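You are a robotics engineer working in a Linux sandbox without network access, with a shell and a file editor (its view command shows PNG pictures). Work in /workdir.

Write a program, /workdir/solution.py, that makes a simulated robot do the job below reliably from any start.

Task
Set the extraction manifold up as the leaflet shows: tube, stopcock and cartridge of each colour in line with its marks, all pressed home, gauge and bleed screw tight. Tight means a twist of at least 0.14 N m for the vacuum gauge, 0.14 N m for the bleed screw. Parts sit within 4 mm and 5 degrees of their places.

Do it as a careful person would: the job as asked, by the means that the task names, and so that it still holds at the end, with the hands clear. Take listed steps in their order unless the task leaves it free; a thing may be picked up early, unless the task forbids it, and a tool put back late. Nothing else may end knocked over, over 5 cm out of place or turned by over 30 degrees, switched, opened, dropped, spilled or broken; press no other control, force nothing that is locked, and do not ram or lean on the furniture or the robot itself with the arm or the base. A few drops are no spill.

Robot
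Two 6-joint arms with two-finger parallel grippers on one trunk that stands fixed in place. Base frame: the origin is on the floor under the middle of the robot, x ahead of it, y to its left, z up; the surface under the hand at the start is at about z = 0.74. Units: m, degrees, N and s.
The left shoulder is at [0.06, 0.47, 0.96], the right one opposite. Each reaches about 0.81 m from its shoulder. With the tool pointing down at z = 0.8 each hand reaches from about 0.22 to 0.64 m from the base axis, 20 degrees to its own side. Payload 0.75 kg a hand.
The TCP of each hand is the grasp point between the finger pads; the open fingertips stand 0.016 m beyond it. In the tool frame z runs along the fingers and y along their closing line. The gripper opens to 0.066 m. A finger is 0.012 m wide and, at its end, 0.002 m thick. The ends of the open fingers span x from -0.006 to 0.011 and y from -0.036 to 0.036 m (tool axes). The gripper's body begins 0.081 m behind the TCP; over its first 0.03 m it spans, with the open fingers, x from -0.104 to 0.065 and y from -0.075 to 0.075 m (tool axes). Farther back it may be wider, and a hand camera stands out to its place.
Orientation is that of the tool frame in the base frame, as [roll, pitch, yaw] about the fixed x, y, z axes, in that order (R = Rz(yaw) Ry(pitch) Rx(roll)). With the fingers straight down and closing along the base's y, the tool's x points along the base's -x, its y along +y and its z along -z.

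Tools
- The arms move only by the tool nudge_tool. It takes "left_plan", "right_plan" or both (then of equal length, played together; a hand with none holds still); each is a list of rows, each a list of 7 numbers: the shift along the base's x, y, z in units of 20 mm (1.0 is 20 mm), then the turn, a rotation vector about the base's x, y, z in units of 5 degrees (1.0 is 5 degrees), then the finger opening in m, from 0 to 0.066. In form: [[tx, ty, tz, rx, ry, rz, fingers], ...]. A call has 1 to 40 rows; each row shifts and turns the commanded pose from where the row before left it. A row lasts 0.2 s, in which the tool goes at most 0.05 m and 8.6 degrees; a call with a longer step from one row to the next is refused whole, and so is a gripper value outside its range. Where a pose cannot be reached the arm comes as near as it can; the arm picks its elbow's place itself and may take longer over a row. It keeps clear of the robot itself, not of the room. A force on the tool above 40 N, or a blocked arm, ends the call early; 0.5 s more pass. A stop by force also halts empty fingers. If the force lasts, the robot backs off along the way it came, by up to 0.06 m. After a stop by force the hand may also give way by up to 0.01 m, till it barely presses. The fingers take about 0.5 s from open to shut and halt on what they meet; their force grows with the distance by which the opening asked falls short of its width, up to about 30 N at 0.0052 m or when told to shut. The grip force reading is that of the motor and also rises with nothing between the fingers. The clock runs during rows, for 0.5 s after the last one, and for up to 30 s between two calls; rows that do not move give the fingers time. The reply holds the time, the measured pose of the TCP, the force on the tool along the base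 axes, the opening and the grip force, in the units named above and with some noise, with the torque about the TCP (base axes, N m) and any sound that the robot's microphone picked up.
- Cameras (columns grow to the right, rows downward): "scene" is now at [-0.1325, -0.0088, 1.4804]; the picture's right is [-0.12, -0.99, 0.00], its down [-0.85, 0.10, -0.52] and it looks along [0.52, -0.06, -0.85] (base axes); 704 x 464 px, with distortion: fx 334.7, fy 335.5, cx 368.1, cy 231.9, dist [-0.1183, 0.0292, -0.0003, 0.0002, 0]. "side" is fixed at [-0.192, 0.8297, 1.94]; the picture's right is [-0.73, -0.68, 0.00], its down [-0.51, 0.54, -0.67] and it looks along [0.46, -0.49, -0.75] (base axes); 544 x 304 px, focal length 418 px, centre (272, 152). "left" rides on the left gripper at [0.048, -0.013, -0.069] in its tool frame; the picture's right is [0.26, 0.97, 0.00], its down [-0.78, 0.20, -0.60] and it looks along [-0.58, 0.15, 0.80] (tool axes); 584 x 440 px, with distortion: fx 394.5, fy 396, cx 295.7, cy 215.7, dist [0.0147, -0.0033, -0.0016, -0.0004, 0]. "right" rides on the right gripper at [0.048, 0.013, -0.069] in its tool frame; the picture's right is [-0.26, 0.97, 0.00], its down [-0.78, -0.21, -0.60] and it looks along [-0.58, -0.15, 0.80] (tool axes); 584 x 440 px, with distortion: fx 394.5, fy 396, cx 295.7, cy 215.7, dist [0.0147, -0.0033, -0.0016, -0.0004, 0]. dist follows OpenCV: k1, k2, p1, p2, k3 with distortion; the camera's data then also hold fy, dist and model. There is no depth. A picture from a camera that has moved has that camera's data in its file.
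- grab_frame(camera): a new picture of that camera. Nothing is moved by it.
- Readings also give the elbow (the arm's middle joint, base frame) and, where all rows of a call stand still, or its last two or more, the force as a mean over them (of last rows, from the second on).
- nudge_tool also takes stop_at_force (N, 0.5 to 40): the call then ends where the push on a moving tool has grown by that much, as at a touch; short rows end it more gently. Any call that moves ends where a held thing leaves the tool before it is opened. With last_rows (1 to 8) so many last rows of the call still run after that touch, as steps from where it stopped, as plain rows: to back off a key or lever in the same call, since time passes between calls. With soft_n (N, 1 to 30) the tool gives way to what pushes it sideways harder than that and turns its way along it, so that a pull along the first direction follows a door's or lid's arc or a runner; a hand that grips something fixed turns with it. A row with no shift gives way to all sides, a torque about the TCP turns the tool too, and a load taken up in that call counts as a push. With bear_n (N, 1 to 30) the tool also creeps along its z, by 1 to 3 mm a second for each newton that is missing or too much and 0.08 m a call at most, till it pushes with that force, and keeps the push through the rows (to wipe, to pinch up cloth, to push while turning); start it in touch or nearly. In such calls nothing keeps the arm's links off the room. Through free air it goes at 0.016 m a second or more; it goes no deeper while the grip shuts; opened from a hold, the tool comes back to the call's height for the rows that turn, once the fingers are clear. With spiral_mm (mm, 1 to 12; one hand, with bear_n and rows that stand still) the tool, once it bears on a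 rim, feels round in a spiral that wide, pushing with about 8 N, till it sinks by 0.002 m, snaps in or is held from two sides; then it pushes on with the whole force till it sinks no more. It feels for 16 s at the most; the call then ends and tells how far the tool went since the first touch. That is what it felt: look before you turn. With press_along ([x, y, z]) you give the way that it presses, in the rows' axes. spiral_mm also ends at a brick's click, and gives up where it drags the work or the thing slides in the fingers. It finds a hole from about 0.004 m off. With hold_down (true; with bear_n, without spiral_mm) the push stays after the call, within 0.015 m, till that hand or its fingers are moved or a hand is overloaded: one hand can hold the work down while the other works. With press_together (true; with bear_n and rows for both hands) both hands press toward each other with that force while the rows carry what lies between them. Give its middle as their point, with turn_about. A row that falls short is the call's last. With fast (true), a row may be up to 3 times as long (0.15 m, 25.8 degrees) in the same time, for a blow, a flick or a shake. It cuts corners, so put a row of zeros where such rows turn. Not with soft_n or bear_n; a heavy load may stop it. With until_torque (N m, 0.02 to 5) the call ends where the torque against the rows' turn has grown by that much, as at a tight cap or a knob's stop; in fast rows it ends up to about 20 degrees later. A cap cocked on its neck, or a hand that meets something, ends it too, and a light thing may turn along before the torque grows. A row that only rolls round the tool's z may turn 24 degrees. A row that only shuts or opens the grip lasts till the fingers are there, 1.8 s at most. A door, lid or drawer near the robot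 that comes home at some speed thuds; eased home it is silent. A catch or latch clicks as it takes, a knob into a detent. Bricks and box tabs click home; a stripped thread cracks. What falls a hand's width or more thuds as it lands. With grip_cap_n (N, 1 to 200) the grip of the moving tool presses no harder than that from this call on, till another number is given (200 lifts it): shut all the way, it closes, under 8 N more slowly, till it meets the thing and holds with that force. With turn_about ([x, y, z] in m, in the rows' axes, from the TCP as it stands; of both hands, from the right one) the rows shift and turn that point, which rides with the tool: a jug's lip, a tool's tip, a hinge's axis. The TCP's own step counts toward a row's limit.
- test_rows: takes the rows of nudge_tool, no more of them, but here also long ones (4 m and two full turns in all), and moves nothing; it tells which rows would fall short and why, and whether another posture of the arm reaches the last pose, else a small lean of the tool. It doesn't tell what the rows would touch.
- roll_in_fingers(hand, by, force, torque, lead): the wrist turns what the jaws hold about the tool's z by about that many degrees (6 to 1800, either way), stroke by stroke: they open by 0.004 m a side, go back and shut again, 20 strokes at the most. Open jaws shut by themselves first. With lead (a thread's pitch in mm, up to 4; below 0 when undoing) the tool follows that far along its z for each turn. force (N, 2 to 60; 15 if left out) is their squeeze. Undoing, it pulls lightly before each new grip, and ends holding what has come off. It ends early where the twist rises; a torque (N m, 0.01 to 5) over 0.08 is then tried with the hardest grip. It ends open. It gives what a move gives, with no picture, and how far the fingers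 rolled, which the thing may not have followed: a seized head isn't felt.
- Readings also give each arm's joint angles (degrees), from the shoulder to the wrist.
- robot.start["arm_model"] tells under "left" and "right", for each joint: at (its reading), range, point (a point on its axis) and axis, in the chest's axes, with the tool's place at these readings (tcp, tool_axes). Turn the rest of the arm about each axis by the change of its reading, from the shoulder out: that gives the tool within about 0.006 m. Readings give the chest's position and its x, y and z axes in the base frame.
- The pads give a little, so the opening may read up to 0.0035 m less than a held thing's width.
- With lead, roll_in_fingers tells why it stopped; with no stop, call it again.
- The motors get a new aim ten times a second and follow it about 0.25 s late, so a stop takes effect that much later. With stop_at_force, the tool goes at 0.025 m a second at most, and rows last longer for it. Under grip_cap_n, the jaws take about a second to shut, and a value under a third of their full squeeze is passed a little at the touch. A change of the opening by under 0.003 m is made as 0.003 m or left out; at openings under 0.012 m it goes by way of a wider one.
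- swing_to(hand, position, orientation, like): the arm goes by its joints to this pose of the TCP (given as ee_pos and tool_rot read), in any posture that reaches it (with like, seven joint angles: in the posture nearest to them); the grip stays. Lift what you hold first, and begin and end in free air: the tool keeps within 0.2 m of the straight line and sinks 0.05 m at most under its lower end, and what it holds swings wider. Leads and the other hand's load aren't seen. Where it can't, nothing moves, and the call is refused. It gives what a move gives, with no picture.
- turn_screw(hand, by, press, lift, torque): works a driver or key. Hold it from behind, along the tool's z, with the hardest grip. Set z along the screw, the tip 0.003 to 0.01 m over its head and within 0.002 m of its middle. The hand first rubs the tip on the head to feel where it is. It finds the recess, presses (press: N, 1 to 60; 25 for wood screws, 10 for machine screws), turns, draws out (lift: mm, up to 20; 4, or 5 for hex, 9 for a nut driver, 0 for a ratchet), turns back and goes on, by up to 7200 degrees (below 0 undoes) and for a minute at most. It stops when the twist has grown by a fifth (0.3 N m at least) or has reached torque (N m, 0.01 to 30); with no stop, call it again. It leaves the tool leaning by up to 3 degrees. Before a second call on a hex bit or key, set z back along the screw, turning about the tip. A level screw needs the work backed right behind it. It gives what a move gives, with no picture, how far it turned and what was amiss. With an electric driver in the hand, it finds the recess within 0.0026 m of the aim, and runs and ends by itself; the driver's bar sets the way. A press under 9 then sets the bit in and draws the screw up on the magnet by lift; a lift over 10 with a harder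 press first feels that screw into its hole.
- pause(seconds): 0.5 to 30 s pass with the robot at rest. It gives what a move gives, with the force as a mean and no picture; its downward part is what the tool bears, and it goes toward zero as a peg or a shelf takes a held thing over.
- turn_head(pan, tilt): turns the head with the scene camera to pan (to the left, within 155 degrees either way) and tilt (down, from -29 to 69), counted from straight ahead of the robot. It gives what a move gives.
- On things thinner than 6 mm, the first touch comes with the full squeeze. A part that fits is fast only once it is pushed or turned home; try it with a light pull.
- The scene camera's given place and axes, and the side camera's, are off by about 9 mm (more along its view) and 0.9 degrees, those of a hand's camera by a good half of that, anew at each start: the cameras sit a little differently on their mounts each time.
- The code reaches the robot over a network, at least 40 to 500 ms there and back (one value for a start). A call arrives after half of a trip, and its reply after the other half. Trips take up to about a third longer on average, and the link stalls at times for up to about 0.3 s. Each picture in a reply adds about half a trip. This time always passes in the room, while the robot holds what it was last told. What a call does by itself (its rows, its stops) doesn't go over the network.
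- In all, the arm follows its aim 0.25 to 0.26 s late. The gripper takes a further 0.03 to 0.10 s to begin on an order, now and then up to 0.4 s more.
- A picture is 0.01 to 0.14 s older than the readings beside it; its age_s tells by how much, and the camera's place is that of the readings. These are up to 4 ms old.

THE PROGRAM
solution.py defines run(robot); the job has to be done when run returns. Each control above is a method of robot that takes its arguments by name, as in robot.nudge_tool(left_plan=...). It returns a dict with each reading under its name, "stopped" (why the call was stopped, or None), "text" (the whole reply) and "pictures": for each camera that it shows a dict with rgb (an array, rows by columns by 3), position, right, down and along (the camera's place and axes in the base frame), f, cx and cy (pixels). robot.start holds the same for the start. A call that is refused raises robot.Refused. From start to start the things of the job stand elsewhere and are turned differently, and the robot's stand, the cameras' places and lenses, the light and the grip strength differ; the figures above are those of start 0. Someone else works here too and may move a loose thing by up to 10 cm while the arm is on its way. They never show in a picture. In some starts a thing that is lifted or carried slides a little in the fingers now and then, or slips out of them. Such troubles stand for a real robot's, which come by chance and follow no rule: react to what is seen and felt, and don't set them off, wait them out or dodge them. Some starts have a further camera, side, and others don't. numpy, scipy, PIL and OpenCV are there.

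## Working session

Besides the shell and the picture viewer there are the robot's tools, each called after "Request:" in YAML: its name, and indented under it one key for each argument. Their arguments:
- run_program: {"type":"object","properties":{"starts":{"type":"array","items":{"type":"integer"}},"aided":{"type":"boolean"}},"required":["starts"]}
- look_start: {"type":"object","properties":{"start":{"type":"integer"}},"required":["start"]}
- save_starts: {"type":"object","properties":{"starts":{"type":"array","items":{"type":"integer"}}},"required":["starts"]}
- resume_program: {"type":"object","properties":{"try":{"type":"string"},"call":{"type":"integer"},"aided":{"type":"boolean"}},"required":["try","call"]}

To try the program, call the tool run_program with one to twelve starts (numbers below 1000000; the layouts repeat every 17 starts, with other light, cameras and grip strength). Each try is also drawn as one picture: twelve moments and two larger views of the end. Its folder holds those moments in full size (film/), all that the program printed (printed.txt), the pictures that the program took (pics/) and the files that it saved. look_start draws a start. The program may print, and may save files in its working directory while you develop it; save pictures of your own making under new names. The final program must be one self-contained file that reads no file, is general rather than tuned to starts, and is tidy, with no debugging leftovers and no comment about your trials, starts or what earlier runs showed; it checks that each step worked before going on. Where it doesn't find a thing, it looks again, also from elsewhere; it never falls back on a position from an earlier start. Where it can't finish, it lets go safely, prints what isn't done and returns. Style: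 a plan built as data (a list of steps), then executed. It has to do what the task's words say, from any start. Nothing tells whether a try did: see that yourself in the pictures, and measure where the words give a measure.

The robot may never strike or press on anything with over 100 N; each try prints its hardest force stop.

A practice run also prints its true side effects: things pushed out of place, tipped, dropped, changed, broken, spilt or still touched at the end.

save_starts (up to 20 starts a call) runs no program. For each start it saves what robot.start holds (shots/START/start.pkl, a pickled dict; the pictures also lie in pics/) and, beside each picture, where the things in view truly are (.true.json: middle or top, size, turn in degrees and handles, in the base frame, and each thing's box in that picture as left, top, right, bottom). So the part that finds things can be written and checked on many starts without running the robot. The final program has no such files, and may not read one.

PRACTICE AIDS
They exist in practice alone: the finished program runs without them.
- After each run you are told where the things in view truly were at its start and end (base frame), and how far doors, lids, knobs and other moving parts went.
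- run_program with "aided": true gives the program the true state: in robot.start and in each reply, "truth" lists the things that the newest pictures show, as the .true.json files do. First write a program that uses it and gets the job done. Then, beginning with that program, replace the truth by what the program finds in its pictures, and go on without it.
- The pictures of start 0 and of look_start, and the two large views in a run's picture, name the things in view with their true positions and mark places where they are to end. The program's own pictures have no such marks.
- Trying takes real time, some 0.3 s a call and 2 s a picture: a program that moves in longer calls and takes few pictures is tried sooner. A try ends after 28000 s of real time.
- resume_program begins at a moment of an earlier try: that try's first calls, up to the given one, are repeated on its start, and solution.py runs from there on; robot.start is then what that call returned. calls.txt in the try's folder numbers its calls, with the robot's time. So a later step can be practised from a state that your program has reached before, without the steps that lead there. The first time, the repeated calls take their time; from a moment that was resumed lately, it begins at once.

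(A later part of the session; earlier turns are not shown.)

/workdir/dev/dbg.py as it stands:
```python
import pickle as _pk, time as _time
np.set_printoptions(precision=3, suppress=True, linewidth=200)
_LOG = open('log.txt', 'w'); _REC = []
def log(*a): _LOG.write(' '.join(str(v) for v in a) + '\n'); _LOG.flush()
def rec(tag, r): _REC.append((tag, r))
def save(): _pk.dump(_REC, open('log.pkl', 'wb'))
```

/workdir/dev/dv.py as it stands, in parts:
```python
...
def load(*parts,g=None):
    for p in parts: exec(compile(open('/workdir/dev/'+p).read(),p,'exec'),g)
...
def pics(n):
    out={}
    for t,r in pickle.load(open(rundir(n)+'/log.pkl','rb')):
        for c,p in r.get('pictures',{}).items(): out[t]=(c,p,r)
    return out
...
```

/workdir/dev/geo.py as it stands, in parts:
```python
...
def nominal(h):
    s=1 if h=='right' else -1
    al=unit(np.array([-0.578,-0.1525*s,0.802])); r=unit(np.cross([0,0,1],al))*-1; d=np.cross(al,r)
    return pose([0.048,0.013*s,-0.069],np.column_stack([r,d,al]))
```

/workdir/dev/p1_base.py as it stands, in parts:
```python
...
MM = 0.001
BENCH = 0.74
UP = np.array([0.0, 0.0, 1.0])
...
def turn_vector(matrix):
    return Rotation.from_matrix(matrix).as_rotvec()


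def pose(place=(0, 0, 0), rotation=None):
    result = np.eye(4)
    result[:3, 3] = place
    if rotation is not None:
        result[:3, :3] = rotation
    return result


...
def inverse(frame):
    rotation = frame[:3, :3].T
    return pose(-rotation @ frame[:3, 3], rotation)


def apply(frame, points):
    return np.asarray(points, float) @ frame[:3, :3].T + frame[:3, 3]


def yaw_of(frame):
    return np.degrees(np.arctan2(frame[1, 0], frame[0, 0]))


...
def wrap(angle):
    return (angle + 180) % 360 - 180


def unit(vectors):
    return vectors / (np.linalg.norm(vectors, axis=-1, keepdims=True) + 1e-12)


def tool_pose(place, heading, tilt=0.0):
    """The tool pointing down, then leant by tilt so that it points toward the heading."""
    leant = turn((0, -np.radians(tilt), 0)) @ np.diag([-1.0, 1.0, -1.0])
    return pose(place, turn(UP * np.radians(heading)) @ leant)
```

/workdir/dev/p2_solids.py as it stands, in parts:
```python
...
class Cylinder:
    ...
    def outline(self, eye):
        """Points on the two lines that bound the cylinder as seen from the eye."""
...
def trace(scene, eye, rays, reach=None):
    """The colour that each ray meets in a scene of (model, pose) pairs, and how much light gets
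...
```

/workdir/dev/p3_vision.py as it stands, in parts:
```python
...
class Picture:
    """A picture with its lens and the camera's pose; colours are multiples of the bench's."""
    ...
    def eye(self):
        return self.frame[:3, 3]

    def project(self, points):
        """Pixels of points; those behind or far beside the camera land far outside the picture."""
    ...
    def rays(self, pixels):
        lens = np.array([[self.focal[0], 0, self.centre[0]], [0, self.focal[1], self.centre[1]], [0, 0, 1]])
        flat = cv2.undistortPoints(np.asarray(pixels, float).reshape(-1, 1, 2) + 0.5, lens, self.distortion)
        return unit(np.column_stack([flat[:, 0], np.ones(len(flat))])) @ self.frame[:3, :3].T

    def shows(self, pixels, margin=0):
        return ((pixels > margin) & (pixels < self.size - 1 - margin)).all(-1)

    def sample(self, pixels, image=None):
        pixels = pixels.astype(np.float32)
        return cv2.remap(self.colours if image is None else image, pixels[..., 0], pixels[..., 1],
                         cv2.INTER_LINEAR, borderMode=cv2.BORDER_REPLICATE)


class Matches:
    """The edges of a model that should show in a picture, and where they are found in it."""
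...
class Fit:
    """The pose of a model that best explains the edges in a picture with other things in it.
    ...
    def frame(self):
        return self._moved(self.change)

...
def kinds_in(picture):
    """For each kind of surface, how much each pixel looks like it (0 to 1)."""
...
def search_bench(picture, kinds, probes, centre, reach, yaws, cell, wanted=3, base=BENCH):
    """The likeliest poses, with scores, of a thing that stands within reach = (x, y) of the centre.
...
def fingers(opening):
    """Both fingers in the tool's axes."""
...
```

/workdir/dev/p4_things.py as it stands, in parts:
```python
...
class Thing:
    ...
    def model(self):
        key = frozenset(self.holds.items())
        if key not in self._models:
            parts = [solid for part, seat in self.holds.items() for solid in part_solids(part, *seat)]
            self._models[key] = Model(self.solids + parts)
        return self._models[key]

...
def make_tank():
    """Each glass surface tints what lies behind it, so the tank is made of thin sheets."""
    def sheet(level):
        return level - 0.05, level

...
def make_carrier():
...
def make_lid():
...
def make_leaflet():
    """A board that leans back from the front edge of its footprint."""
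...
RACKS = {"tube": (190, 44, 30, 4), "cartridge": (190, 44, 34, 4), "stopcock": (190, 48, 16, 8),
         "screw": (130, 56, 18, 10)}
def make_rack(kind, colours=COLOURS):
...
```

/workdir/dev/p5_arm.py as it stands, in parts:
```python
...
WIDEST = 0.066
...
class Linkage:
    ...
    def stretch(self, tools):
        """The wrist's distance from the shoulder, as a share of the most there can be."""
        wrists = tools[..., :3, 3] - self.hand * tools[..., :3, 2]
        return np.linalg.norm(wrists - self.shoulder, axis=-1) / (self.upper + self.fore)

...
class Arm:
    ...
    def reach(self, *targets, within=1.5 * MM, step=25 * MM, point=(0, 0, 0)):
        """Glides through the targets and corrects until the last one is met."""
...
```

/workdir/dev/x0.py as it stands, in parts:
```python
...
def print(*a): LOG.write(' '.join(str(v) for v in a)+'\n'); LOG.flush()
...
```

View /tmp/a.png

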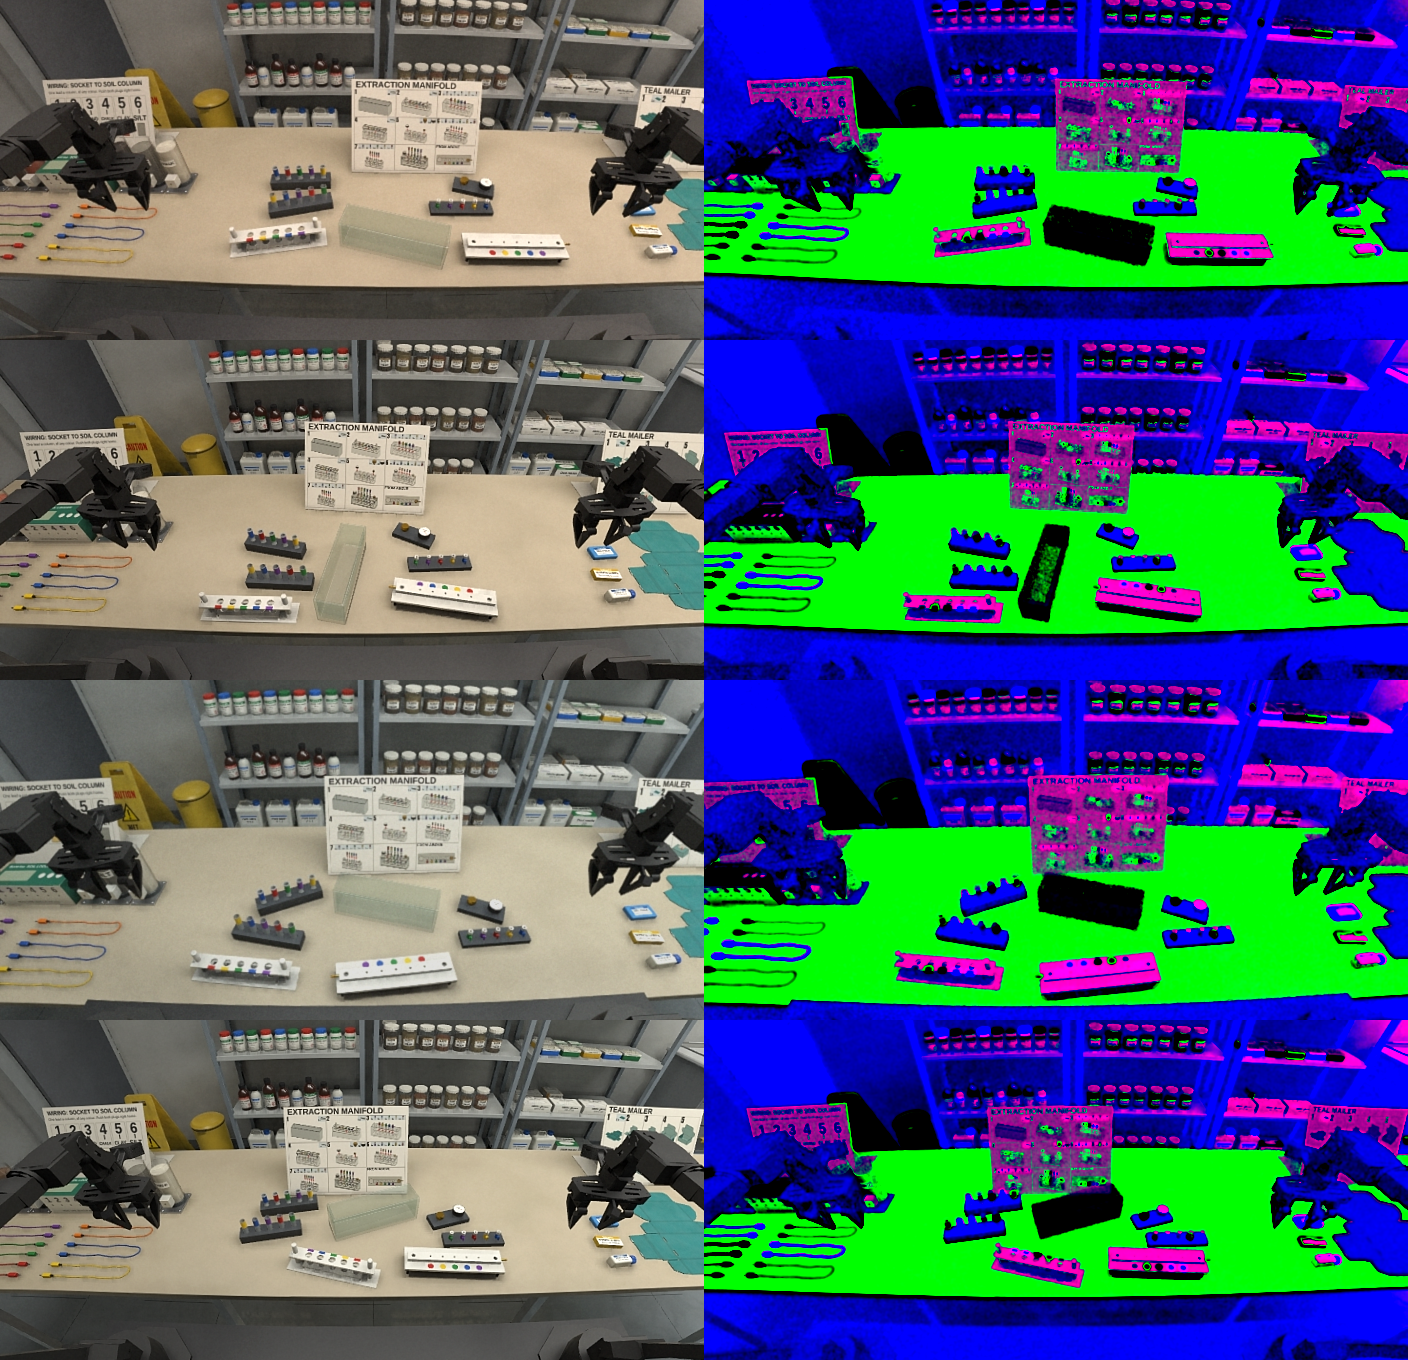

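```bash
cd /workdir/dev; sed -i 's/"paper"/"white"/g' p4_things.py; cat > t17.py <<'P'
from dv import *
load('p1_base.py','p2_solids.py','p3_vision.py','p4_things.py','geo.py',g=globals())
F66=fingers(0.066)
def rough(picture,model):
    m=Matches(picture,model,np.eye(4),[],3)
    shifts=np.stack(np.meshgrid(*[np.arange(-16,17,2)*MM]*3),-1).reshape(-1,1,3)
    px=picture.project(m.points+shifts); dark=cv2.GaussianBlur((picture.colours.mean(2)<0.27).astype('f'),(0,0),3)
    inward=np.sign(trace([(model,np.eye(4))],picture.eye,picture.rays(picture.project(m.points)-m.normals))[:,0]-0.5)[:,None]*m.normals*7
    sc=(picture.sample(px+inward,dark)-picture.sample(px-inward,dark)).sum(1)
    return pose(shifts[sc.argmax(),0])
for s in range(17):
    st=pickle.load(open(f'/workdir/shots/{s}/start.pkl','rb'))
    for h in('left','right'):
        tool=pose(st[h+'_ee_pos'],Rotation.from_euler('xyz',st[h+'_tool_rot'],degrees=True).as_matrix())
        g=inverse(tool)@Picture(st['pictures'][h]).frame; d=inverse(nominal(h))@g
        p=Picture(st['pictures'][h],g); f=Fit(p,F66,[],rough(p,F66),(8,8,8,.7,.7,.7),searches=(12,8,6,4)); f2=Fit(p,F66,[],np.eye(4),(8,8,8,.7,.7,.7),searches=(64,24,8,4))
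        print(s,h[0],g[:3,3]*1e3,np.degrees(turn_vector(d[:3,:3])).round(1),'|',(f.frame[:3,3]*1e3).round(1),np.degrees(f.change[3:]).round(1),'%.2f %.2f d%.2f'%(f.support,f.weakest,f.doubt*1e3),'|',((f2.frame-f.frame)[:3,3]*1e3).round(1))
P
python t17.py
```

```text
0 l [ 48.073 -12.292 -68.22 ] [ 0.1  0.  -0. ] | [-3.4 -2.2  3.9] [0.2 0.2 0.5] 0.92 0.76 d0.32 | [ 0.  0. -0.]
0 r [ 47.384  12.498 -69.378] [ 0.1 -0.   0. ] | [-5.3 -4.1  5. ] [0.  0.2 0.4] 0.97 0.97 d0.31 | [ 0.  0. -0.]
1 l [ 46.8   -12.676 -68.395] [ 0.1  0.  -0.1] | [ 4.3 -0.5 -9.7] [-0.   0.2  0.4] 0.90 0.87 d0.24 | [-0. -0.  0.]
1 r [ 48.365  12.093 -69.656] [ 0.1 -0.   0.1] | [-4.3 -1.5  1. ] [ 0.2 -0.  -0.4] 0.95 0.95 d0.28 | [ 0.  0. -0.]
2 l [ 47.873 -13.148 -68.351] [ 0.1 -0.  -0.1] | [-0.5 -5.5  4.9] [ 0.1 -0.1 -0. ] 0.92 0.82 d0.27 | [ 0.  0. -0.]
2 r [ 47.809  13.514 -69.681] [ 0.1 -0.   0. ] | [-7.9  1.2  5.7] [-0.2 -0.1  0. ] 0.97 0.97 d0.29 | [ 0. -0. -0.]
3 l [ 47.237 -12.562 -68.789] [ 0.1  0.1 -0.1] | [-7.3  5.3  4.6] [ 0.1  0.2 -0. ] 0.95 0.91 d0.31 | [ 0. -0. -0.]
3 r [ 48.265  12.275 -69.775] [0. 0. 0.] | [ 7.7 -6.3 -2.4] [ 0.1  0.3 -0.1] 0.94 0.91 d0.27 | [-0.  0.  0.]
4 l [ 47.654 -11.91  -68.364] [ 0.1  0.1 -0. ] | [ 2.4  0.2 -0.3] [ 0.4 -0.2 -0.2] 0.90 0.79 d0.29 | [ 0. -0.  0.]
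4 r [ 47.443  12.443 -69.592] [ 0.1 -0.1  0.1] | [ 3.9 -1.5  0.1] [-0.1 -0.4 -0.1] 0.97 0.97 d0.26 | [-0.  0.  0.]
5 l [ 47.837 -12.236 -68.45 ] [ 0.1  0.2 -0.1] | [ 6.4 -2.6 -5.6] [0.1 0.4 0.1] 0.83 0.60 d0.25 | [-0. -0.  0.]
5 r [ 47.565  12.393 -69.663] [0.1 0.1 0. ] | [2.6 1.7 1.3] [-0.1  0.3 -0.3] 0.97 0.97 d0.24 | [-0. -0. -0.]
6 l [ 47.556 -11.969 -68.103] [ 0.1  0.  -0. ] | [-3.5  4.   2.6] [-0.4  0.6  0.4] 0.97 0.97 d0.30 | [ 0. -0. -0.]
6 r [ 47.908  11.919 -69.465] [ 0.1 -0.1  0.1] | [-3.4 -0.6  3.5] [ 0.5  0.5 -0.1] 0.96 0.96 d0.28 | [ 0. -0. -0.]
7 l [ 47.975 -12.447 -68.441] [-0.  -0.  -0.1] | [ 1.7 -1.2 -1.3] [ 0.3 -0.1 -0.1] 0.94 0.90 d0.25 | [-0. -0.  0.]
7 r [ 47.165  12.836 -69.622] [ 0.  -0.   0.1] | [ 0. -5. -9.] [ 0.3 -0.4 -0.3] 0.96 0.96 d0.25 | [-0.  0.  0.]
8 l [ 47.796 -12.067 -68.238] [0. 0. 0.] | [-3.2  1.6  1.4] [ 0.5  0.  -0.1] 0.96 0.96 d0.28 | [ 0. -0. -0.]
8 r [ 47.544  12.113 -69.821] [-0.   0.1  0.1] | [-7.4 -0.7  7.2] [-0.7  0.1  0.1] 0.95 0.94 d0.33 | [ 0. -0. -0.]
9 l [ 48.398 -12.765 -68.441] [0.1 0.  0.1] | [-0.5 -0.7  8.9] [ 0.   0.2 -0.1] 0.90 0.75 d0.32 | [ 0.  0. -0.]
9 r [ 47.305  12.697 -69.399] [0.2 0.  0.1] | [ 4.5 -4.2  0.3] [-0.3  0.5  0.2] 0.96 0.95 d0.29 | [-0.  0.  0.]
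10 l [ 47.375 -12.706 -68.597] [ 0.  0. -0.] | [-6.1 -3.   2.3] [-0.   0.1  0.5] 0.97 0.97 d0.28 | [ 0. -0. -0.]
10 r [ 48.287  12.557 -69.609] [ 0.  -0.1  0.1] | [ 2.8 -2.6 -2.7] [ 0.2 -0.2 -0.3] 0.93 0.79 d0.28 | [-0.  0.  0.]
11 l [ 47.972 -13.349 -68.352] [-0.  0. -0.] | [12.7  2.2 -6.6] [0.5 0.2 0.1] 0.96 0.96 d0.23 | [-0. -0.  0.]
11 r [ 48.007  13.083 -69.401] [-0.   0.   0.1] | [-1.   2.4 -7. ] [ 0.1 -0.2 -0.3] 0.95 0.95 d0.26 | [-0. -0.  0.]
12 l [ 47.833 -12.05  -68.398] [ 0.1  0.  -0. ] | [1.9 6.5 4.2] [-0.2  0.4 -0.2] 0.88 0.79 d0.32 | [ 0. -0. -0.]
12 r [ 47.607  12.215 -69.474] [0.1 0.  0.1] | [-3.1  4.1  0.9] [-0.3 -0.3  0. ] 0.97 0.97 d0.25 | [-0. -0.  0.]
13 l [ 48.053 -12.252 -68.121] [-0.1  0.  -0. ] | [3.1 0.6 3.8] [ 0.2 -0.   0.5] 0.95 0.94 d0.27 | [ 0. -0. -0.]
13 r [ 47.109  12.838 -69.656] [ 0.  -0.1  0.1] | [0.2 1.1 4.9] [ 0.   0.1 -0.2] 0.93 0.83 d0.29 | [ 0.  0. -0.]
14 l [ 47.855 -13.344 -68.736] [0.  0.1 0.1] | [1.9 3.9 8. ] [ 0.3 -0.2 -0.2] 0.86 0.77 d0.38 | [ 0.  0. -0.]
14 r [ 47.784  13.04  -69.432] [ 0.1 -0.   0.1] | [0.3 2.2 3.4] [ 0.1  0.2 -0.4] 0.97 0.97 d0.25 | [ 0. -0. -0.]
15 l [ 47.378 -11.965 -68.422] [ 0. -0.  0.] | [  3.7   2.3 -13. ] [ 0.4 -0.2  0. ] 0.92 0.83 d0.26 | [-0. -0.  0.]
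15 r [ 47.985  12.    -69.367] [ 0.  -0.1  0. ] | [-0.1 -3.  -2.5] [-0.1  0.2 -0.4] 0.96 0.94 d0.29 | [-0.  0.  0.]
16 l [ 48.733 -12.871 -68.184] [ 0.1  0.  -0.1] | [ 4.9 -0.9  4.5] [ 0.1 -0.1 -0.3] 0.94 0.87 d0.29 | [ 0.  0. -0.]
16 r [ 47.284  13.075 -69.507] [ 0.1 -0.1 -0.1] | [0.  2.9 2.8] [ 0.  -0.  -0.9] 0.97 0.97 d0.26 | [ 0.  0. -0.]
```

```bash
cd /workdir/dev; cat > p6_bench.py <<'P'
# ----------------------------------------------------------------------------------------------
# The map of the bench
# ----------------------------------------------------------------------------------------------

MAP_CENTRE, MAP_REACH, MAP_CELL = np.array([0.5, 0.0]), np.array([0.4, 0.75]), 5 * MM


def silhouette(picture, thing, grow):
    """The pixels that a thing may cover."""
    pixels = picture.project(apply(thing.frame, thing.model.corners)).clip(-2000, 2000)
    mask = np.zeros(picture.colours.shape[:2], np.uint8)
    cv2.fillConvexPoly(mask, cv2.convexHull(np.rint(pixels).astype(np.int32)), 1)
    return cv2.dilate(mask, np.ones((2 * grow + 1, 2 * grow + 1))) > 0


class Bench:
    """Where the things stand, and where the bench is bare."""

    def __init__(self, robot):
        self.robot = robot
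        self.tank, self.carrier, self.lid, self.leaflet = make_tank(), make_carrier(), make_lid(), make_leaflet()
        self.racks = [make_rack(kind) for kind in RACKS]
        self.bare = None

    @property
    def things(self):
        return [self.tank, self.carrier, self.lid, *self.racks, self.leaflet]

    def survey(self):
        """Finds all things in the scene camera's picture; returns those that it doesn't find."""
        picture = Picture(self.robot.grab_frame(camera="scene")["pictures"]["scene"])
        kinds = kinds_in(picture)
        bare, missing = kinds["bench"].copy(), []
        for group in ([self.lid], [self.tank], [self.carrier], list(self.racks), [self.leaflet]):
            while group:
                (score, frame), thing = max(((self._search(picture, kinds, t), t) for t in group), key=lambda f: f[0][0])
                group.remove(thing)
                thing.frame, thing.score = frame, score
                if score < 0.3:
                    missing.append(thing)
                elif thing is not self.leaflet:
                    bare[silhouette(picture, thing, 3)] = 1
                    for image in kinds.values():
                        image[silhouette(picture, thing, 0)] = 0
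        xs, ys = [np.arange(c - r, c + r, MAP_CELL) for c, r in zip(MAP_CENTRE, MAP_REACH)]
        pixels = picture.project(np.stack(np.meshgrid(xs, ys, [BENCH], indexing="ij"), -1)[:, :, 0])
        self.bare = cv2.medianBlur(((picture.sample(pixels, bare) > 0.5) & picture.shows(pixels)).astype(np.uint8), 3)
        return missing

    def _search(self, picture, kinds, thing):
        if thing is self.leaflet:
            return search_bench(picture, kinds, thing.probes, (0.8, 0), (0.2, 0.4), np.arange(-120, -59, 3), 6 * MM, 1)[0]
        yaws = np.arange(0, 360, 4) if thing in (self.lid, self.carrier) else np.arange(-180, 0, 4)
        score, frame = search_bench(picture, kinds, thing.probes, (0.48, 0), (0.3, 0.58), yaws, 4 * MM, 1)[0]
        return search_bench(picture, kinds, thing.probes, frame[:2, 3], (0.01, 0.01),
                            yaw_of(frame) + np.arange(-5, 6), 1.5 * MM, 1)[0]
P
cat > t18.py <<'P'
from dv import *
load('p1_base.py','p2_solids.py','p3_vision.py','p4_things.py','p6_bench.py',g=globals())
_,TR=pickle.load(open('/tmp/D2.pkl','rb'))
class R:
    def __init__(s,d): s.d=d
    def grab_frame(s,camera): return {'pictures':{'scene':s.d}}
def drawmap(b,sc=1.3):
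    im=cv2.resize(np.dstack([b.bare*110+40]*3).astype('uint8'),None,fx=sc,fy=sc,interpolation=cv2.INTER_NEAREST)
    for t,c in zip(b.things,[(0,255,0),(255,255,255),(255,0,255),(255,0,0),(255,255,0),(0,0,255),(0,255,255),(0,0,0)]):
        p=(apply(t.frame,t.outline())[:,:2]-MAP_CENTRE+MAP_REACH)/MAP_CELL*sc; cv2.polylines(im,[(p[:,::-1]*16).astype('i')],True,c,1,cv2.LINE_AA,4)
    return np.ascontiguousarray(im[::-1,::-1])
if __name__=='__main__':
  ims=[]
  for s in range(9):
    b=Bench(R(pics('009_start%d'%s)['scene'][1])); t0=time.time(); m=b.survey()
    o=['%.2f'%t.score for t in b.things]
    for th,n in((b.tank,'manifold tank'),(b.carrier,'tube carrier'),(b.lid,'manifold lid')):
        t=TR[s][n]; o.append('(%.0f %.0f %.0f)'%(*(th.frame[:2,3]-t['centre'][:2])*1e3,(yaw_of(th.frame)-t['yaw']+90)%180-90 if th is b.tank else wrap(yaw_of(th.frame)-t['yaw'])))
    print(s,'%.1fs'%(time.time()-t0),[t.name for t in m],*o); ims.append(drawmap(b))
  sheet(ims,3)
P
python t18.py
```

```text
0 0.7s [] 0.99 0.82 1.00 1.00 0.96 0.97 0.90 0.52 (4 -3 -1) (4 -3 -1) (-8 1 -1)
1 0.7s [] 1.00 0.84 1.00 0.80 0.97 0.82 0.90 0.61 (25 2 1) (13 1 0) (14 13 -1)
2 0.8s [] 0.95 0.95 1.00 1.00 0.98 0.96 0.87 0.45 (17 -10 -1) (5 -3 -1) (3 -2 1)
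3 0.7s [] 0.94 0.85 1.00 0.97 0.92 0.96 0.88 0.54 (27 8 1) (16 1 1) (19 1 0)
4 0.7s [] 1.00 0.87 1.00 1.00 0.92 0.93 0.87 0.62 (2 -1 0) (-1 -1 0) (-2 9 0)
5 0.7s [] 0.93 0.83 1.00 0.98 0.99 0.98 0.89 0.49 (3 -11 -1) (-2 -12 1) (-4 1 0)
6 0.8s [] 1.00 0.86 1.00 0.94 1.00 0.86 0.88 0.54 (-7 6 1) (-18 1 1) (-10 -7 2)
7 0.7s [] 0.99 0.83 1.00 1.00 0.98 0.95 0.90 0.50 (9 -9 0) (4 -9 0) (1 -1 0)
8 0.7s [] 1.00 0.82 1.00 1.00 1.00 0.93 0.88 0.46 (25 7 1) (16 7 0) (18 14 -1)
```

View /tmp/a.png

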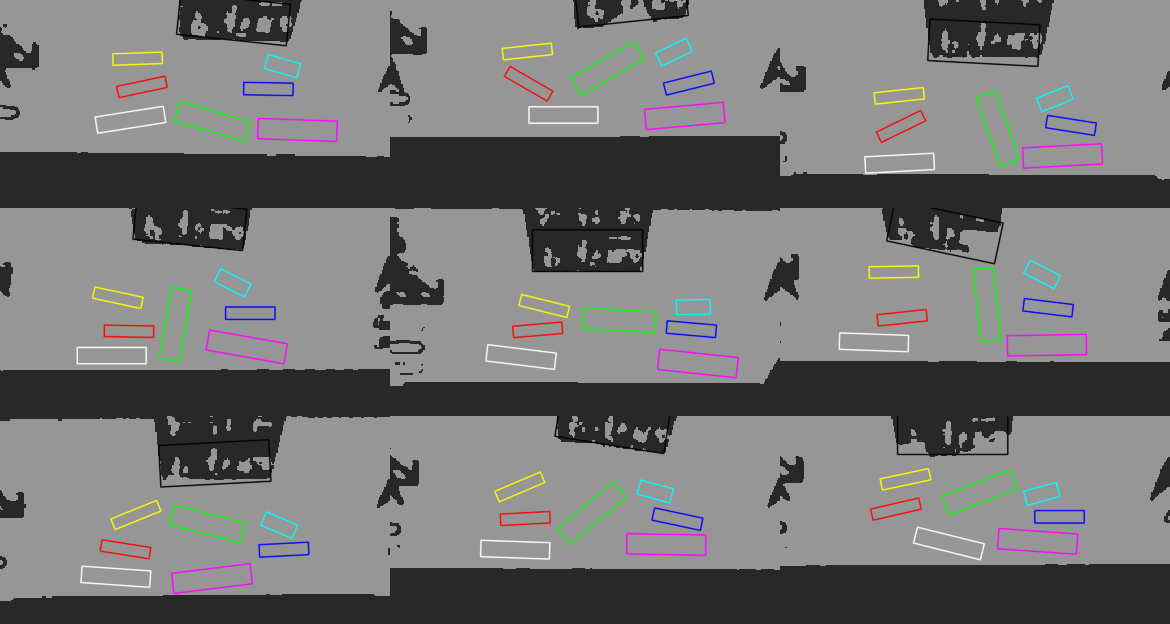

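```bash
cd /workdir/dev; cat > p7_hand.py <<'P'
# ----------------------------------------------------------------------------------------------
# The hands: arms that see
# ----------------------------------------------------------------------------------------------

class Hand(Arm):
    """An arm that works in the map's axes, with its readings corrected by what its camera sees."""

    def __init__(self, robot, side, bench):
        super().__init__(robot, side)
        self.bench = bench
        self.skew, self.offset = np.eye(3), np.zeros(3)
        self.mount, self.bench_colour, self.mount_support = None, None, 0.0
        self.calibrate(robot.start["pictures"][side])

    def calibrate(self, data):
        """Learns from a picture of the open fingers how the camera really sits on the hand."""
        picture = Picture(data)
        picture.frame = inverse(self.reading) @ picture.frame
        fit = Fit(picture, fingers(WIDEST), [], np.eye(4), (8, 8, 8, 0.7, 0.7, 0.7), searches=(64, 24, 8, 4))
        if fit.support >= self.mount_support:
            self.mount, self.bench_colour = inverse(fit.frame) @ picture.frame, picture.bench
            self.mount_support = fit.support

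    @property
    def tool(self):
        return pose(self.reading[:3, 3] + self.offset, self.skew @ self.reading[:3, :3])

    def raw(self, target):
        """The reading at which the tool is at the target."""
        return pose(target[:3, 3] - self.offset, self.skew.T @ target[:3, :3])

    def grab(self):
        return self.robot.grab_frame(camera=self.side)["pictures"][self.side]

    def picture(self):
        return Picture(self.grab(), self.tool @ self.mount, self.bench_colour)
P
cat > e7.py <<'P'
def run(robot):
    b=Bench(robot); H={h:Hand(robot,h,b) for h in('left','right')}
    def grab(c,tag,a=None):
        r=robot.grab_frame(camera=c); rec(tag,{**(a.reply if a else {}),**r}); return r
    for h,s in(('left',1),('right',-1)): H[h].reach(tool_pose((0.3,0.47*s,1.03),0),within=0.03)
    robot.turn_head(pan=0,tilt=45); grab('scene','scene'); b.survey()
    rec('map',{'frames':{t.name:t.frame for t in b.things},'mount':{h:(H[h].mount,H[h].bench_colour) for h in H}})
    def view(a,tag,p,hd,tilt,d):
        t=tool_pose(p,hd,tilt)@pose((0.01,0,-d))
        while a.linkage.stretch(t)>0.96: t[:3,3]-=unit((t[:3,3]-a.linkage.shoulder)*(1,1,0))*0.01
        a.reach(t,within=0.01); grab(a.side,tag,a)
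    for h,s,ths in(('left',1,[b.racks[1],b.racks[0],b.carrier]),('right',-1,[b.racks[3],b.racks[2],b.lid])):
        a=H[h]
        for th in ths:
            y=yaw_of(th.frame); p=th.frame[:3,3]+UP*0.045
            if th in b.racks: view(a,th.name,p,wrap(2*(y+90))/2,28,0.14)
            else:
                y=y if abs(wrap(y+90*s))<90 else wrap(y+180)
                view(a,th.name+'0',p,wrap(y+90*s),10,0.14); view(a,th.name+'1',p,y,10,0.14)
        a.reach(tool_pose((0.3,0.47*s,1.03),0),within=0.03)
    save()
P
./mk.sh p1_base.py p2_solids.py p3_vision.py p4_things.py p5_arm.py p6_bench.py p7_hand.py dbg.py e7.py
```

```text
(no output)
```

Request:
run_program:
  starts: [9,10,11,12,13,14,15,16]
  aided: true

```text
start 9: the program ran to its end; ended at 46 s after 24 calls; force stops 0; side effects: none; picture: runs/010_start9/film.png
truly, at the start (base frame, m): manifold tank middle [0.428, -0.029, 0.787], turned -113.0 degrees; tube carrier middle [0.254, 0.256, 0.782], turned -90.0 degrees; manifold lid middle [0.245, -0.306, 0.765], turned -93.0 degrees; red collection tube middle [0.333, 0.25, 0.781], turned -96.0 degrees; yellow collection tube middle [0.345, 0.361, 0.781], turned -96.0 degrees; green collection tube middle [0.329, 0.214, 0.781], turned -96.0 degrees; blue collection tube middle [0.341, 0.324, 0.781], turned -96.0 degrees; purple collection tube middle [0.337, 0.287, 0.781], turned -96.0 degrees; red stopcock middle [0.353, -0.287, 0.766], turned -88.0 degrees; red cartridge middle [0.432, 0.294, 0.781], turned -100.0 degrees; yellow stopcock middle [0.354, -0.324, 0.766], turned -88.0 degrees; yellow cartridge middle [0.413, 0.185, 0.781], turned -100.0 degrees; green stopcock middle [0.35, -0.213, 0.766], turned -88.0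 degrees; green cartridge middle [0.425, 0.257, 0.781], turned -100.0 degrees; blue stopcock middle [0.355, -0.361, 0.766], turned -88.0 degrees; blue cartridge middle [0.438, 0.33, 0.781], turned -100.0 degrees
truly, at the end (base frame, m): manifold tank middle [0.428, -0.029, 0.787], turned -113.0 degrees; tube carrier middle [0.254, 0.256, 0.782], turned -90.0 degrees; manifold lid middle [0.245, -0.306, 0.765], turned -93.0 degrees; red collection tube middle [0.333, 0.25, 0.781], turned -96.0 degrees; yellow collection tube middle [0.345, 0.361, 0.781], turned -96.0 degrees; green collection tube middle [0.329, 0.214, 0.781], turned -96.0 degrees; blue collection tube middle [0.341, 0.324, 0.781], turned -96.0 degrees; purple collection tube middle [0.337, 0.287, 0.781], turned -96.0 degrees; red stopcock middle [0.353, -0.287, 0.766], turned -88.0 degrees; red cartridge middle [0.432, 0.294, 0.781], turned -100.0 degrees; yellow stopcock middle [0.354, -0.324, 0.766], turned -88.0 degrees; yellow cartridge middle [0.413, 0.185, 0.781], turned -100.0 degrees; green stopcock middle [0.35, -0.213, 0.766], turned -88.0 degrees; green cartridge middle [0.425, 0.257, 0.781], turned -100.0 degrees; blue stopcock middle [0.355, -0.361, 0.766], turned -88.0 degrees; blue cartridge middle [0.438, 0.33, 0.781], turned -100.0 degrees

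start 10: the program ran to its end; ended at 49 s after 24 calls; force stops 0; side effects: none; picture: runs/010_start10/film.png
truly, at the start (base frame, m): manifold tank middle [0.459, -0.129, 0.787], turned 168.0 degrees; tube carrier middle [0.275, 0.111, 0.782], turned 76.0 degrees; manifold lid middle [0.288, -0.394, 0.765], turned -83.0 degrees; red collection tube middle [0.376, 0.154, 0.781], turned -91.0 degrees; yellow collection tube middle [0.378, 0.265, 0.781], turned -91.0 degrees; green collection tube middle [0.376, 0.117, 0.781], turned -91.0 degrees; blue collection tube middle [0.377, 0.228, 0.781], turned -91.0 degrees; purple collection tube middle [0.377, 0.191, 0.781], turned -91.0 degrees; red stopcock middle [0.394, -0.314, 0.766], turned -87.0 degrees; red cartridge middle [0.534, 0.247, 0.781], turned -75.0 degrees; yellow stopcock middle [0.396, -0.351, 0.766], turned -87.0 degrees; yellow cartridge middle [0.563, 0.14, 0.781], turned -75.0 degrees; green stopcock middle [0.39, -0.24, 0.766], turned -87.0 degrees; green cartridge middle [0.544, 0.211, 0.781], turned -75.0 degrees; blue stopcock middle [0.397, -0.388, 0.766], turned -87.0 degrees; blue cartridge middle [0.524, 0.283, 0.781], turned -75.0 degrees
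truly, at the end (base frame, m): manifold tank middle [0.459, -0.129, 0.787], turned 168.0 degrees; tube carrier middle [0.275, 0.111, 0.782], turned 76.0 degrees; manifold lid middle [0.288, -0.394, 0.765], turned -83.0 degrees; red collection tube middle [0.376, 0.154, 0.781], turned -91.0 degrees; yellow collection tube middle [0.378, 0.265, 0.781], turned -91.0 degrees; green collection tube middle [0.376, 0.117, 0.781], turned -91.0 degrees; blue collection tube middle [0.377, 0.228, 0.781], turned -91.0 degrees; purple collection tube middle [0.377, 0.191, 0.781], turned -91.0 degrees; red stopcock middle [0.394, -0.314, 0.766], turned -87.0 degrees; red cartridge middle [0.534, 0.247, 0.781], turned -75.0 degrees; yellow stopcock middle [0.396, -0.351, 0.766], turned -87.0 degrees; yellow cartridge middle [0.563, 0.14, 0.781], turned -75.0 degrees; green stopcock middle [0.39, -0.24, 0.766], turned -87.0 degrees; green cartridge middle [0.544, 0.211, 0.781], turned -75.0 degrees; blue stopcock middle [0.397, -0.388, 0.766], turned -87.0 degrees; blue cartridge middle [0.524, 0.283, 0.781], turned -75.0 degrees

start 11: the program ran to its end; ended at 53 s after 27 calls; force stops 0; side effects: none; picture: runs/010_start11/film.png
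truly, at the start (base frame, m): manifold tank middle [0.39, -0.026, 0.787], turned 5.0 degrees; tube carrier middle [0.44, 0.419, 0.782], turned -149.0 degrees; manifold lid middle [0.283, -0.254, 0.765], turned -95.0 degrees; red collection tube middle [0.302, 0.153, 0.781], turned -105.0 degrees; yellow collection tube middle [0.331, 0.26, 0.781], turned -105.0 degrees; green collection tube middle [0.292, 0.117, 0.781], turned -105.0 degrees; blue collection tube middle [0.321, 0.225, 0.781], turned -105.0 degrees; purple collection tube middle [0.312, 0.189, 0.781], turned -105.0 degrees; red stopcock middle [0.411, -0.302, 0.766], turned -104.0 degrees; red cartridge middle [0.557, 0.227, 0.781], turned -86.0 degrees; yellow stopcock middle [0.402, -0.337, 0.766], turned -104.0 degrees; yellow cartridge middle [0.564, 0.116, 0.781], turned -86.0 degrees; green stopcock middle [0.429, -0.23, 0.766], turned -104.0 degrees; green cartridge middle [0.56, 0.19, 0.781], turned -86.0 degrees; blue stopcock middle [0.392, -0.373, 0.766], turned -104.0 degrees; blue cartridge middle [0.555, 0.264, 0.781], turned -86.0 degrees
truly, at the end (base frame, m): manifold tank middle [0.39, -0.026, 0.787], turned 5.0 degrees; tube carrier middle [0.44, 0.419, 0.782], turned -149.0 degrees; manifold lid middle [0.283, -0.254, 0.765], turned -95.0 degrees; red collection tube middle [0.302, 0.153, 0.781], turned -105.0 degrees; yellow collection tube middle [0.331, 0.26, 0.781], turned -105.0 degrees; green collection tube middle [0.292, 0.117, 0.781], turned -105.0 degrees; blue collection tube middle [0.321, 0.225, 0.781], turned -105.0 degrees; purple collection tube middle [0.312, 0.189, 0.781], turned -105.0 degrees; red stopcock middle [0.411, -0.302, 0.766], turned -104.0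 degrees; red cartridge middle [0.557, 0.227, 0.781], turned -86.0 degrees; yellow stopcock middle [0.402, -0.337, 0.766], turned -104.0 degrees; yellow cartridge middle [0.564, 0.116, 0.781], turned -86.0 degrees; green stopcock middle [0.429, -0.23, 0.766], turned -104.0 degrees; green cartridge middle [0.56, 0.19, 0.781], turned -86.0 degrees; blue stopcock middle [0.392, -0.373, 0.766], turned -104.0 degrees; blue cartridge middle [0.555, 0.264, 0.781], turned -86.0 degrees

start 12: the program ran to its end; ended at 44 s after 24 calls; force stops 0; side effects: none; picture: runs/010_start12/film.png
truly, at the start (base frame, m): manifold tank middle [0.507, 0.029, 0.787], turned -110.0 degrees; tube carrier middle [0.332, 0.316, 0.782], turned -90.0 degrees; manifold lid middle [0.328, -0.173, 0.765], turned -104.0 degrees; red collection tube middle [0.456, 0.272, 0.781], turned -90.0 degrees; yellow collection tube middle [0.456, 0.383, 0.781], turned -90.0 degrees; green collection tube middle [0.455, 0.235, 0.781], turned -90.0 degrees; blue collection tube middle [0.456, 0.346, 0.781], turned -90.0 degrees; purple collection tube middle [0.456, 0.309, 0.781], turned -90.0 degrees; red stopcock middle [0.456, -0.232, 0.766], turned -89.0 degrees; red cartridge middle [0.518, 0.33, 0.781], turned -90.0 degrees; yellow stopcock middle [0.457, -0.269, 0.766], turned -89.0 degrees; yellow cartridge middle [0.517, 0.219, 0.781], turned -90.0 degrees; green stopcock middle [0.455, -0.158, 0.766], turned -89.0 degrees; green cartridge middle [0.518, 0.293, 0.781], turned -90.0 degrees; blue stopcock middle [0.458, -0.306, 0.766], turned -89.0 degrees; blue cartridge middle [0.518, 0.367, 0.781], turned -90.0 degrees
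truly, at the end (base frame, m): manifold tank middle [0.507, 0.029, 0.787], turned -110.0 degrees; tube carrier middle [0.332, 0.316, 0.782], turned -90.0 degrees; manifold lid middle [0.328, -0.173, 0.765], turned -104.0 degrees; red collection tube middle [0.456, 0.272, 0.781], turned -90.0 degrees; yellow collection tube middle [0.456, 0.383, 0.781], turned -90.0 degrees; green collection tube middle [0.455, 0.235, 0.781], turned -90.0 degrees; blue collection tube middle [0.456, 0.346, 0.781], turned -90.0 degrees; purple collection tube middle [0.456, 0.309, 0.781], turned -90.0 degrees; red stopcock middle [0.456, -0.232, 0.766], turned -89.0 degrees; red cartridge middle [0.518, 0.33, 0.781], turned -90.0 degrees; yellow stopcock middle [0.457, -0.269, 0.766], turned -89.0 degrees; yellow cartridge middle [0.517, 0.219, 0.781], turned -90.0 degrees; green stopcock middle [0.455, -0.158, 0.766], turned -89.0 degrees; green cartridge middle [0.518, 0.293, 0.781], turned -90.0 degrees; blue stopcock middle [0.458, -0.306, 0.766], turned -89.0 degrees; blue cartridge middle [0.518, 0.367, 0.781], turned -90.0 degrees

start 13: the program ran to its end; ended at 48 s after 24 calls; force stops 0; side effects: none; picture: runs/010_start13/film.png
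truly, at the start (base frame, m): manifold tank middle [0.481, 0.019, 0.787], turned -1.0 degrees; tube carrier middle [0.379, 0.368, 0.782], turned -100.0 degrees; manifold lid middle [0.353, -0.316, 0.765], turned -97.0 degrees; red collection tube middle [0.472, 0.263, 0.781], turned -91.0 degrees; yellow collection tube middle [0.473, 0.374, 0.781], turned -91.0 degrees; green collection tube middle [0.471, 0.226, 0.781], turned -91.0 degrees; blue collection tube middle [0.472, 0.337, 0.781], turned -91.0 degrees; purple collection tube middle [0.472, 0.3, 0.781], turned -91.0 degrees; red stopcock middle [0.445, -0.31, 0.766], turned -90.0 degrees; red cartridge middle [0.564, 0.322, 0.781], turned -89.0 degrees; yellow stopcock middle [0.445, -0.347, 0.766], turned -90.0 degrees; yellow cartridge middle [0.565, 0.211, 0.781], turned -89.0 degrees; green stopcock middle [0.445, -0.236, 0.766], turned -90.0 degrees; green cartridge middle [0.564, 0.285, 0.781], turned -89.0 degrees; blue stopcock middle [0.445, -0.384, 0.766], turned -90.0 degrees; blue cartridge middle [0.563, 0.359, 0.781], turned -89.0 degrees
truly, at the end (base frame, m): manifold tank middle [0.481, 0.019, 0.787], turned -1.0 degrees; tube carrier middle [0.379, 0.368, 0.782], turned -100.0 degrees; manifold lid middle [0.353, -0.316, 0.765], turned -97.0 degrees; red collection tube middle [0.472, 0.263, 0.781], turned -91.0 degrees; yellow collection tube middle [0.473, 0.374, 0.781], turned -91.0 degrees; green collection tube middle [0.471, 0.226, 0.781], turned -91.0 degrees; blue collection tube middle [0.472, 0.337, 0.781], turned -91.0 degrees; purple collection tube middle [0.472, 0.3, 0.781], turned -91.0 degrees; red stopcock middle [0.445, -0.31, 0.766], turned -90.0 degrees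; red cartridge middle [0.564, 0.322, 0.781], turned -89.0 degrees; yellow stopcock middle [0.445, -0.347, 0.766], turned -90.0 degrees; yellow cartridge middle [0.565, 0.211, 0.781], turned -89.0 degrees; green stopcock middle [0.445, -0.236, 0.766], turned -90.0 degrees; green cartridge middle [0.564, 0.285, 0.781], turned -89.0 degrees; blue stopcock middle [0.445, -0.384, 0.766], turned -90.0 degrees; blue cartridge middle [0.563, 0.359, 0.781], turned -89.0 degrees

start 14: the program ran to its end; ended at 48 s after 24 calls; force stops 0; side effects: none; picture: runs/010_start14/film.png
truly, at the start (base frame, m): manifold tank middle [0.472, -0.05, 0.787], turned -177.0 degrees; tube carrier middle [0.307, 0.176, 0.782], turned -90.0 degrees; manifold lid middle [0.333, -0.305, 0.765], turned 95.0 degrees; red collection tube middle [0.464, 0.209, 0.781], turned -66.0 degrees; yellow collection tube middle [0.418, 0.311, 0.781], turned -66.0 degrees; green collection tube middle [0.479, 0.176, 0.781], turned -66.0 degrees; blue collection tube middle [0.433, 0.277, 0.781], turned -66.0 degrees; purple collection tube middle [0.448, 0.243, 0.781], turned -66.0 degrees; red stopcock middle [0.433, -0.383, 0.766], turned -89.0 degrees; red cartridge middle [0.568, 0.273, 0.781], turned -98.0 degrees; yellow stopcock middle [0.433, -0.42, 0.766], turned -89.0 degrees; yellow cartridge middle [0.552, 0.163, 0.781], turned -98.0 degrees; green stopcock middle [0.431, -0.309, 0.766], turned -89.0 degrees; green cartridge middle [0.562, 0.237, 0.781], turned -98.0 degrees; blue stopcock middle [0.434, -0.457, 0.766], turned -89.0 degrees; blue cartridge middle [0.573, 0.31, 0.781], turned -98.0 degrees
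truly, at the end (base frame, m): manifold tank middle [0.472, -0.05, 0.787], turned -177.0 degrees; tube carrier middle [0.307, 0.176, 0.782], turned -90.0 degrees; manifold lid middle [0.333, -0.305, 0.765], turned 95.0 degrees; red collection tube middle [0.464, 0.209, 0.781], turned -66.0 degrees; yellow collection tube middle [0.418, 0.311, 0.781], turned -66.0 degrees; green collection tube middle [0.479, 0.176, 0.781], turned -66.0 degrees; blue collection tube middle [0.433, 0.277, 0.781], turned -66.0 degrees; purple collection tube middle [0.448, 0.243, 0.781], turned -66.0 degrees; red stopcock middle [0.433, -0.383, 0.766], turned -89.0 degrees; red cartridge middle [0.568, 0.273, 0.781], turned -98.0 degrees; yellow stopcock middle [0.433, -0.42, 0.766], turned -89.0 degrees; yellow cartridge middle [0.552, 0.163, 0.781], turned -98.0 degrees; green stopcock middle [0.431, -0.309, 0.766], turned -89.0 degrees; green cartridge middle [0.562, 0.237, 0.781], turned -98.0 degrees; blue stopcock middle [0.434, -0.457, 0.766], turned -89.0 degrees; blue cartridge middle [0.573, 0.31, 0.781], turned -98.0 degrees

start 15: the program ran to its end; ended at 58 s after 26 calls; force stops 0; side effects: none; picture: runs/010_start15/film.png
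truly, at the start (base frame, m): manifold tank middle [0.589, -0.06, 0.787], turned 84.0 degrees; tube carrier middle [0.326, 0.31, 0.782], turned -92.0 degrees; manifold lid middle [0.354, -0.283, 0.765], turned -93.0 degrees; red collection tube middle [0.409, 0.193, 0.781], turned -95.0 degrees; yellow collection tube middle [0.42, 0.303, 0.781], turned -95.0 degrees; green collection tube middle [0.406, 0.156, 0.781], turned -95.0 degrees; blue collection tube middle [0.416, 0.266, 0.781], turned -95.0 degrees; purple collection tube middle [0.413, 0.229, 0.781], turned -95.0 degrees; red stopcock middle [0.486, -0.346, 0.766], turned -93.0 degrees; red cartridge middle [0.554, 0.249, 0.781], turned -57.0 degrees; yellow stopcock middle [0.484, -0.383, 0.766], turned -93.0 degrees; yellow cartridge middle [0.614, 0.155, 0.781], turned -57.0 degrees; green stopcock middle [0.49, -0.272, 0.766], turned -93.0 degrees; green cartridge middle [0.574, 0.218, 0.781], turned -57.0 degrees; blue stopcock middle [0.482, -0.42, 0.766], turned -93.0 degrees; blue cartridge middle [0.534, 0.28, 0.781], turned -57.0 degrees
truly, at the end (base frame, m): manifold tank middle [0.589, -0.06, 0.787], turned 84.0 degrees; tube carrier middle [0.326, 0.31, 0.782], turned -92.0 degrees; manifold lid middle [0.354, -0.283, 0.765], turned -93.0 degrees; red collection tube middle [0.409, 0.193, 0.781], turned -95.0 degrees; yellow collection tube middle [0.42, 0.303, 0.781], turned -95.0 degrees; green collection tube middle [0.406, 0.156, 0.781], turned -95.0 degrees; blue collection tube middle [0.416, 0.266, 0.781], turned -95.0 degrees; purple collection tube middle [0.413, 0.229, 0.781], turned -95.0 degrees; red stopcock middle [0.486, -0.346, 0.766], turned -93.0 degrees; red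 cartridge middle [0.554, 0.249, 0.781], turned -57.0 degrees; yellow stopcock middle [0.484, -0.383, 0.766], turned -93.0 degrees; yellow cartridge middle [0.614, 0.155, 0.781], turned -57.0 degrees; green stopcock middle [0.49, -0.272, 0.766], turned -93.0 degrees; green cartridge middle [0.574, 0.218, 0.781], turned -57.0 degrees; blue stopcock middle [0.482, -0.42, 0.766], turned -93.0 degrees; blue cartridge middle [0.534, 0.28, 0.781], turned -57.0 degrees

start 16: the program ran to its end; ended at 51 s after 25 calls; force stops 0; side effects: none; picture: runs/010_start16/film.png
truly, at the start (base frame, m): manifold tank middle [0.526, 0.0, 0.787], turned -43.0 degrees; tube carrier middle [0.334, 0.295, 0.782], turned -87.0 degrees; manifold lid middle [0.318, -0.368, 0.765], turned -93.0 degrees; red collection tube middle [0.42, 0.216, 0.781], turned -87.0 degrees; yellow collection tube middle [0.414, 0.327, 0.781], turned -87.0 degrees; green collection tube middle [0.422, 0.179, 0.781], turned -87.0 degrees; blue collection tube middle [0.416, 0.29, 0.781], turned -87.0 degrees; purple collection tube middle [0.418, 0.253, 0.781], turned -87.0 degrees; red stopcock middle [0.46, -0.288, 0.766], turned -121.0 degrees; red cartridge middle [0.523, 0.279, 0.781], turned -94.0 degrees; yellow stopcock middle [0.442, -0.32, 0.766], turned -121.0 degrees; yellow cartridge middle [0.516, 0.169, 0.781], turned -94.0 degrees; green stopcock middle [0.498, -0.224, 0.766], turned -121.0 degrees; green cartridge middle [0.521, 0.242, 0.781], turned -94.0 degrees; blue stopcock middle [0.423, -0.352, 0.766], turned -121.0 degrees; blue cartridge middle [0.526, 0.316, 0.781], turned -94.0 degrees
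truly, at the end (base frame, m): manifold tank middle [0.526, 0.0, 0.787], turned -43.0 degrees; tube carrier middle [0.334, 0.295, 0.782], turned -87.0 degrees; manifold lid middle [0.318, -0.368, 0.765], turned -93.0 degrees; red collection tube middle [0.42, 0.216, 0.781], turned -87.0 degrees; yellow collection tube middle [0.414, 0.327, 0.781], turned -87.0 degrees; green collection tube middle [0.422, 0.179, 0.781], turned -87.0 degrees; blue collection tube middle [0.416, 0.29, 0.781], turned -87.0 degrees; purple collection tube middle [0.418, 0.253, 0.781], turned -87.0 degrees; red stopcock middle [0.46, -0.288, 0.766], turned -121.0 degrees; red cartridge middle [0.523, 0.279, 0.781], turned -94.0 degrees; yellow stopcock middle [0.442, -0.32, 0.766], turned -121.0 degrees; yellow cartridge middle [0.516, 0.169, 0.781], turned -94.0 degrees; green stopcock middle [0.498, -0.224, 0.766], turned -121.0 degrees; green cartridge middle [0.521, 0.242, 0.781], turned -94.0 degrees; blue stopcock middle [0.423, -0.352, 0.766], turned -121.0 degrees; blue cartridge middle [0.526, 0.316, 0.781], turned -94.0 degrees
```

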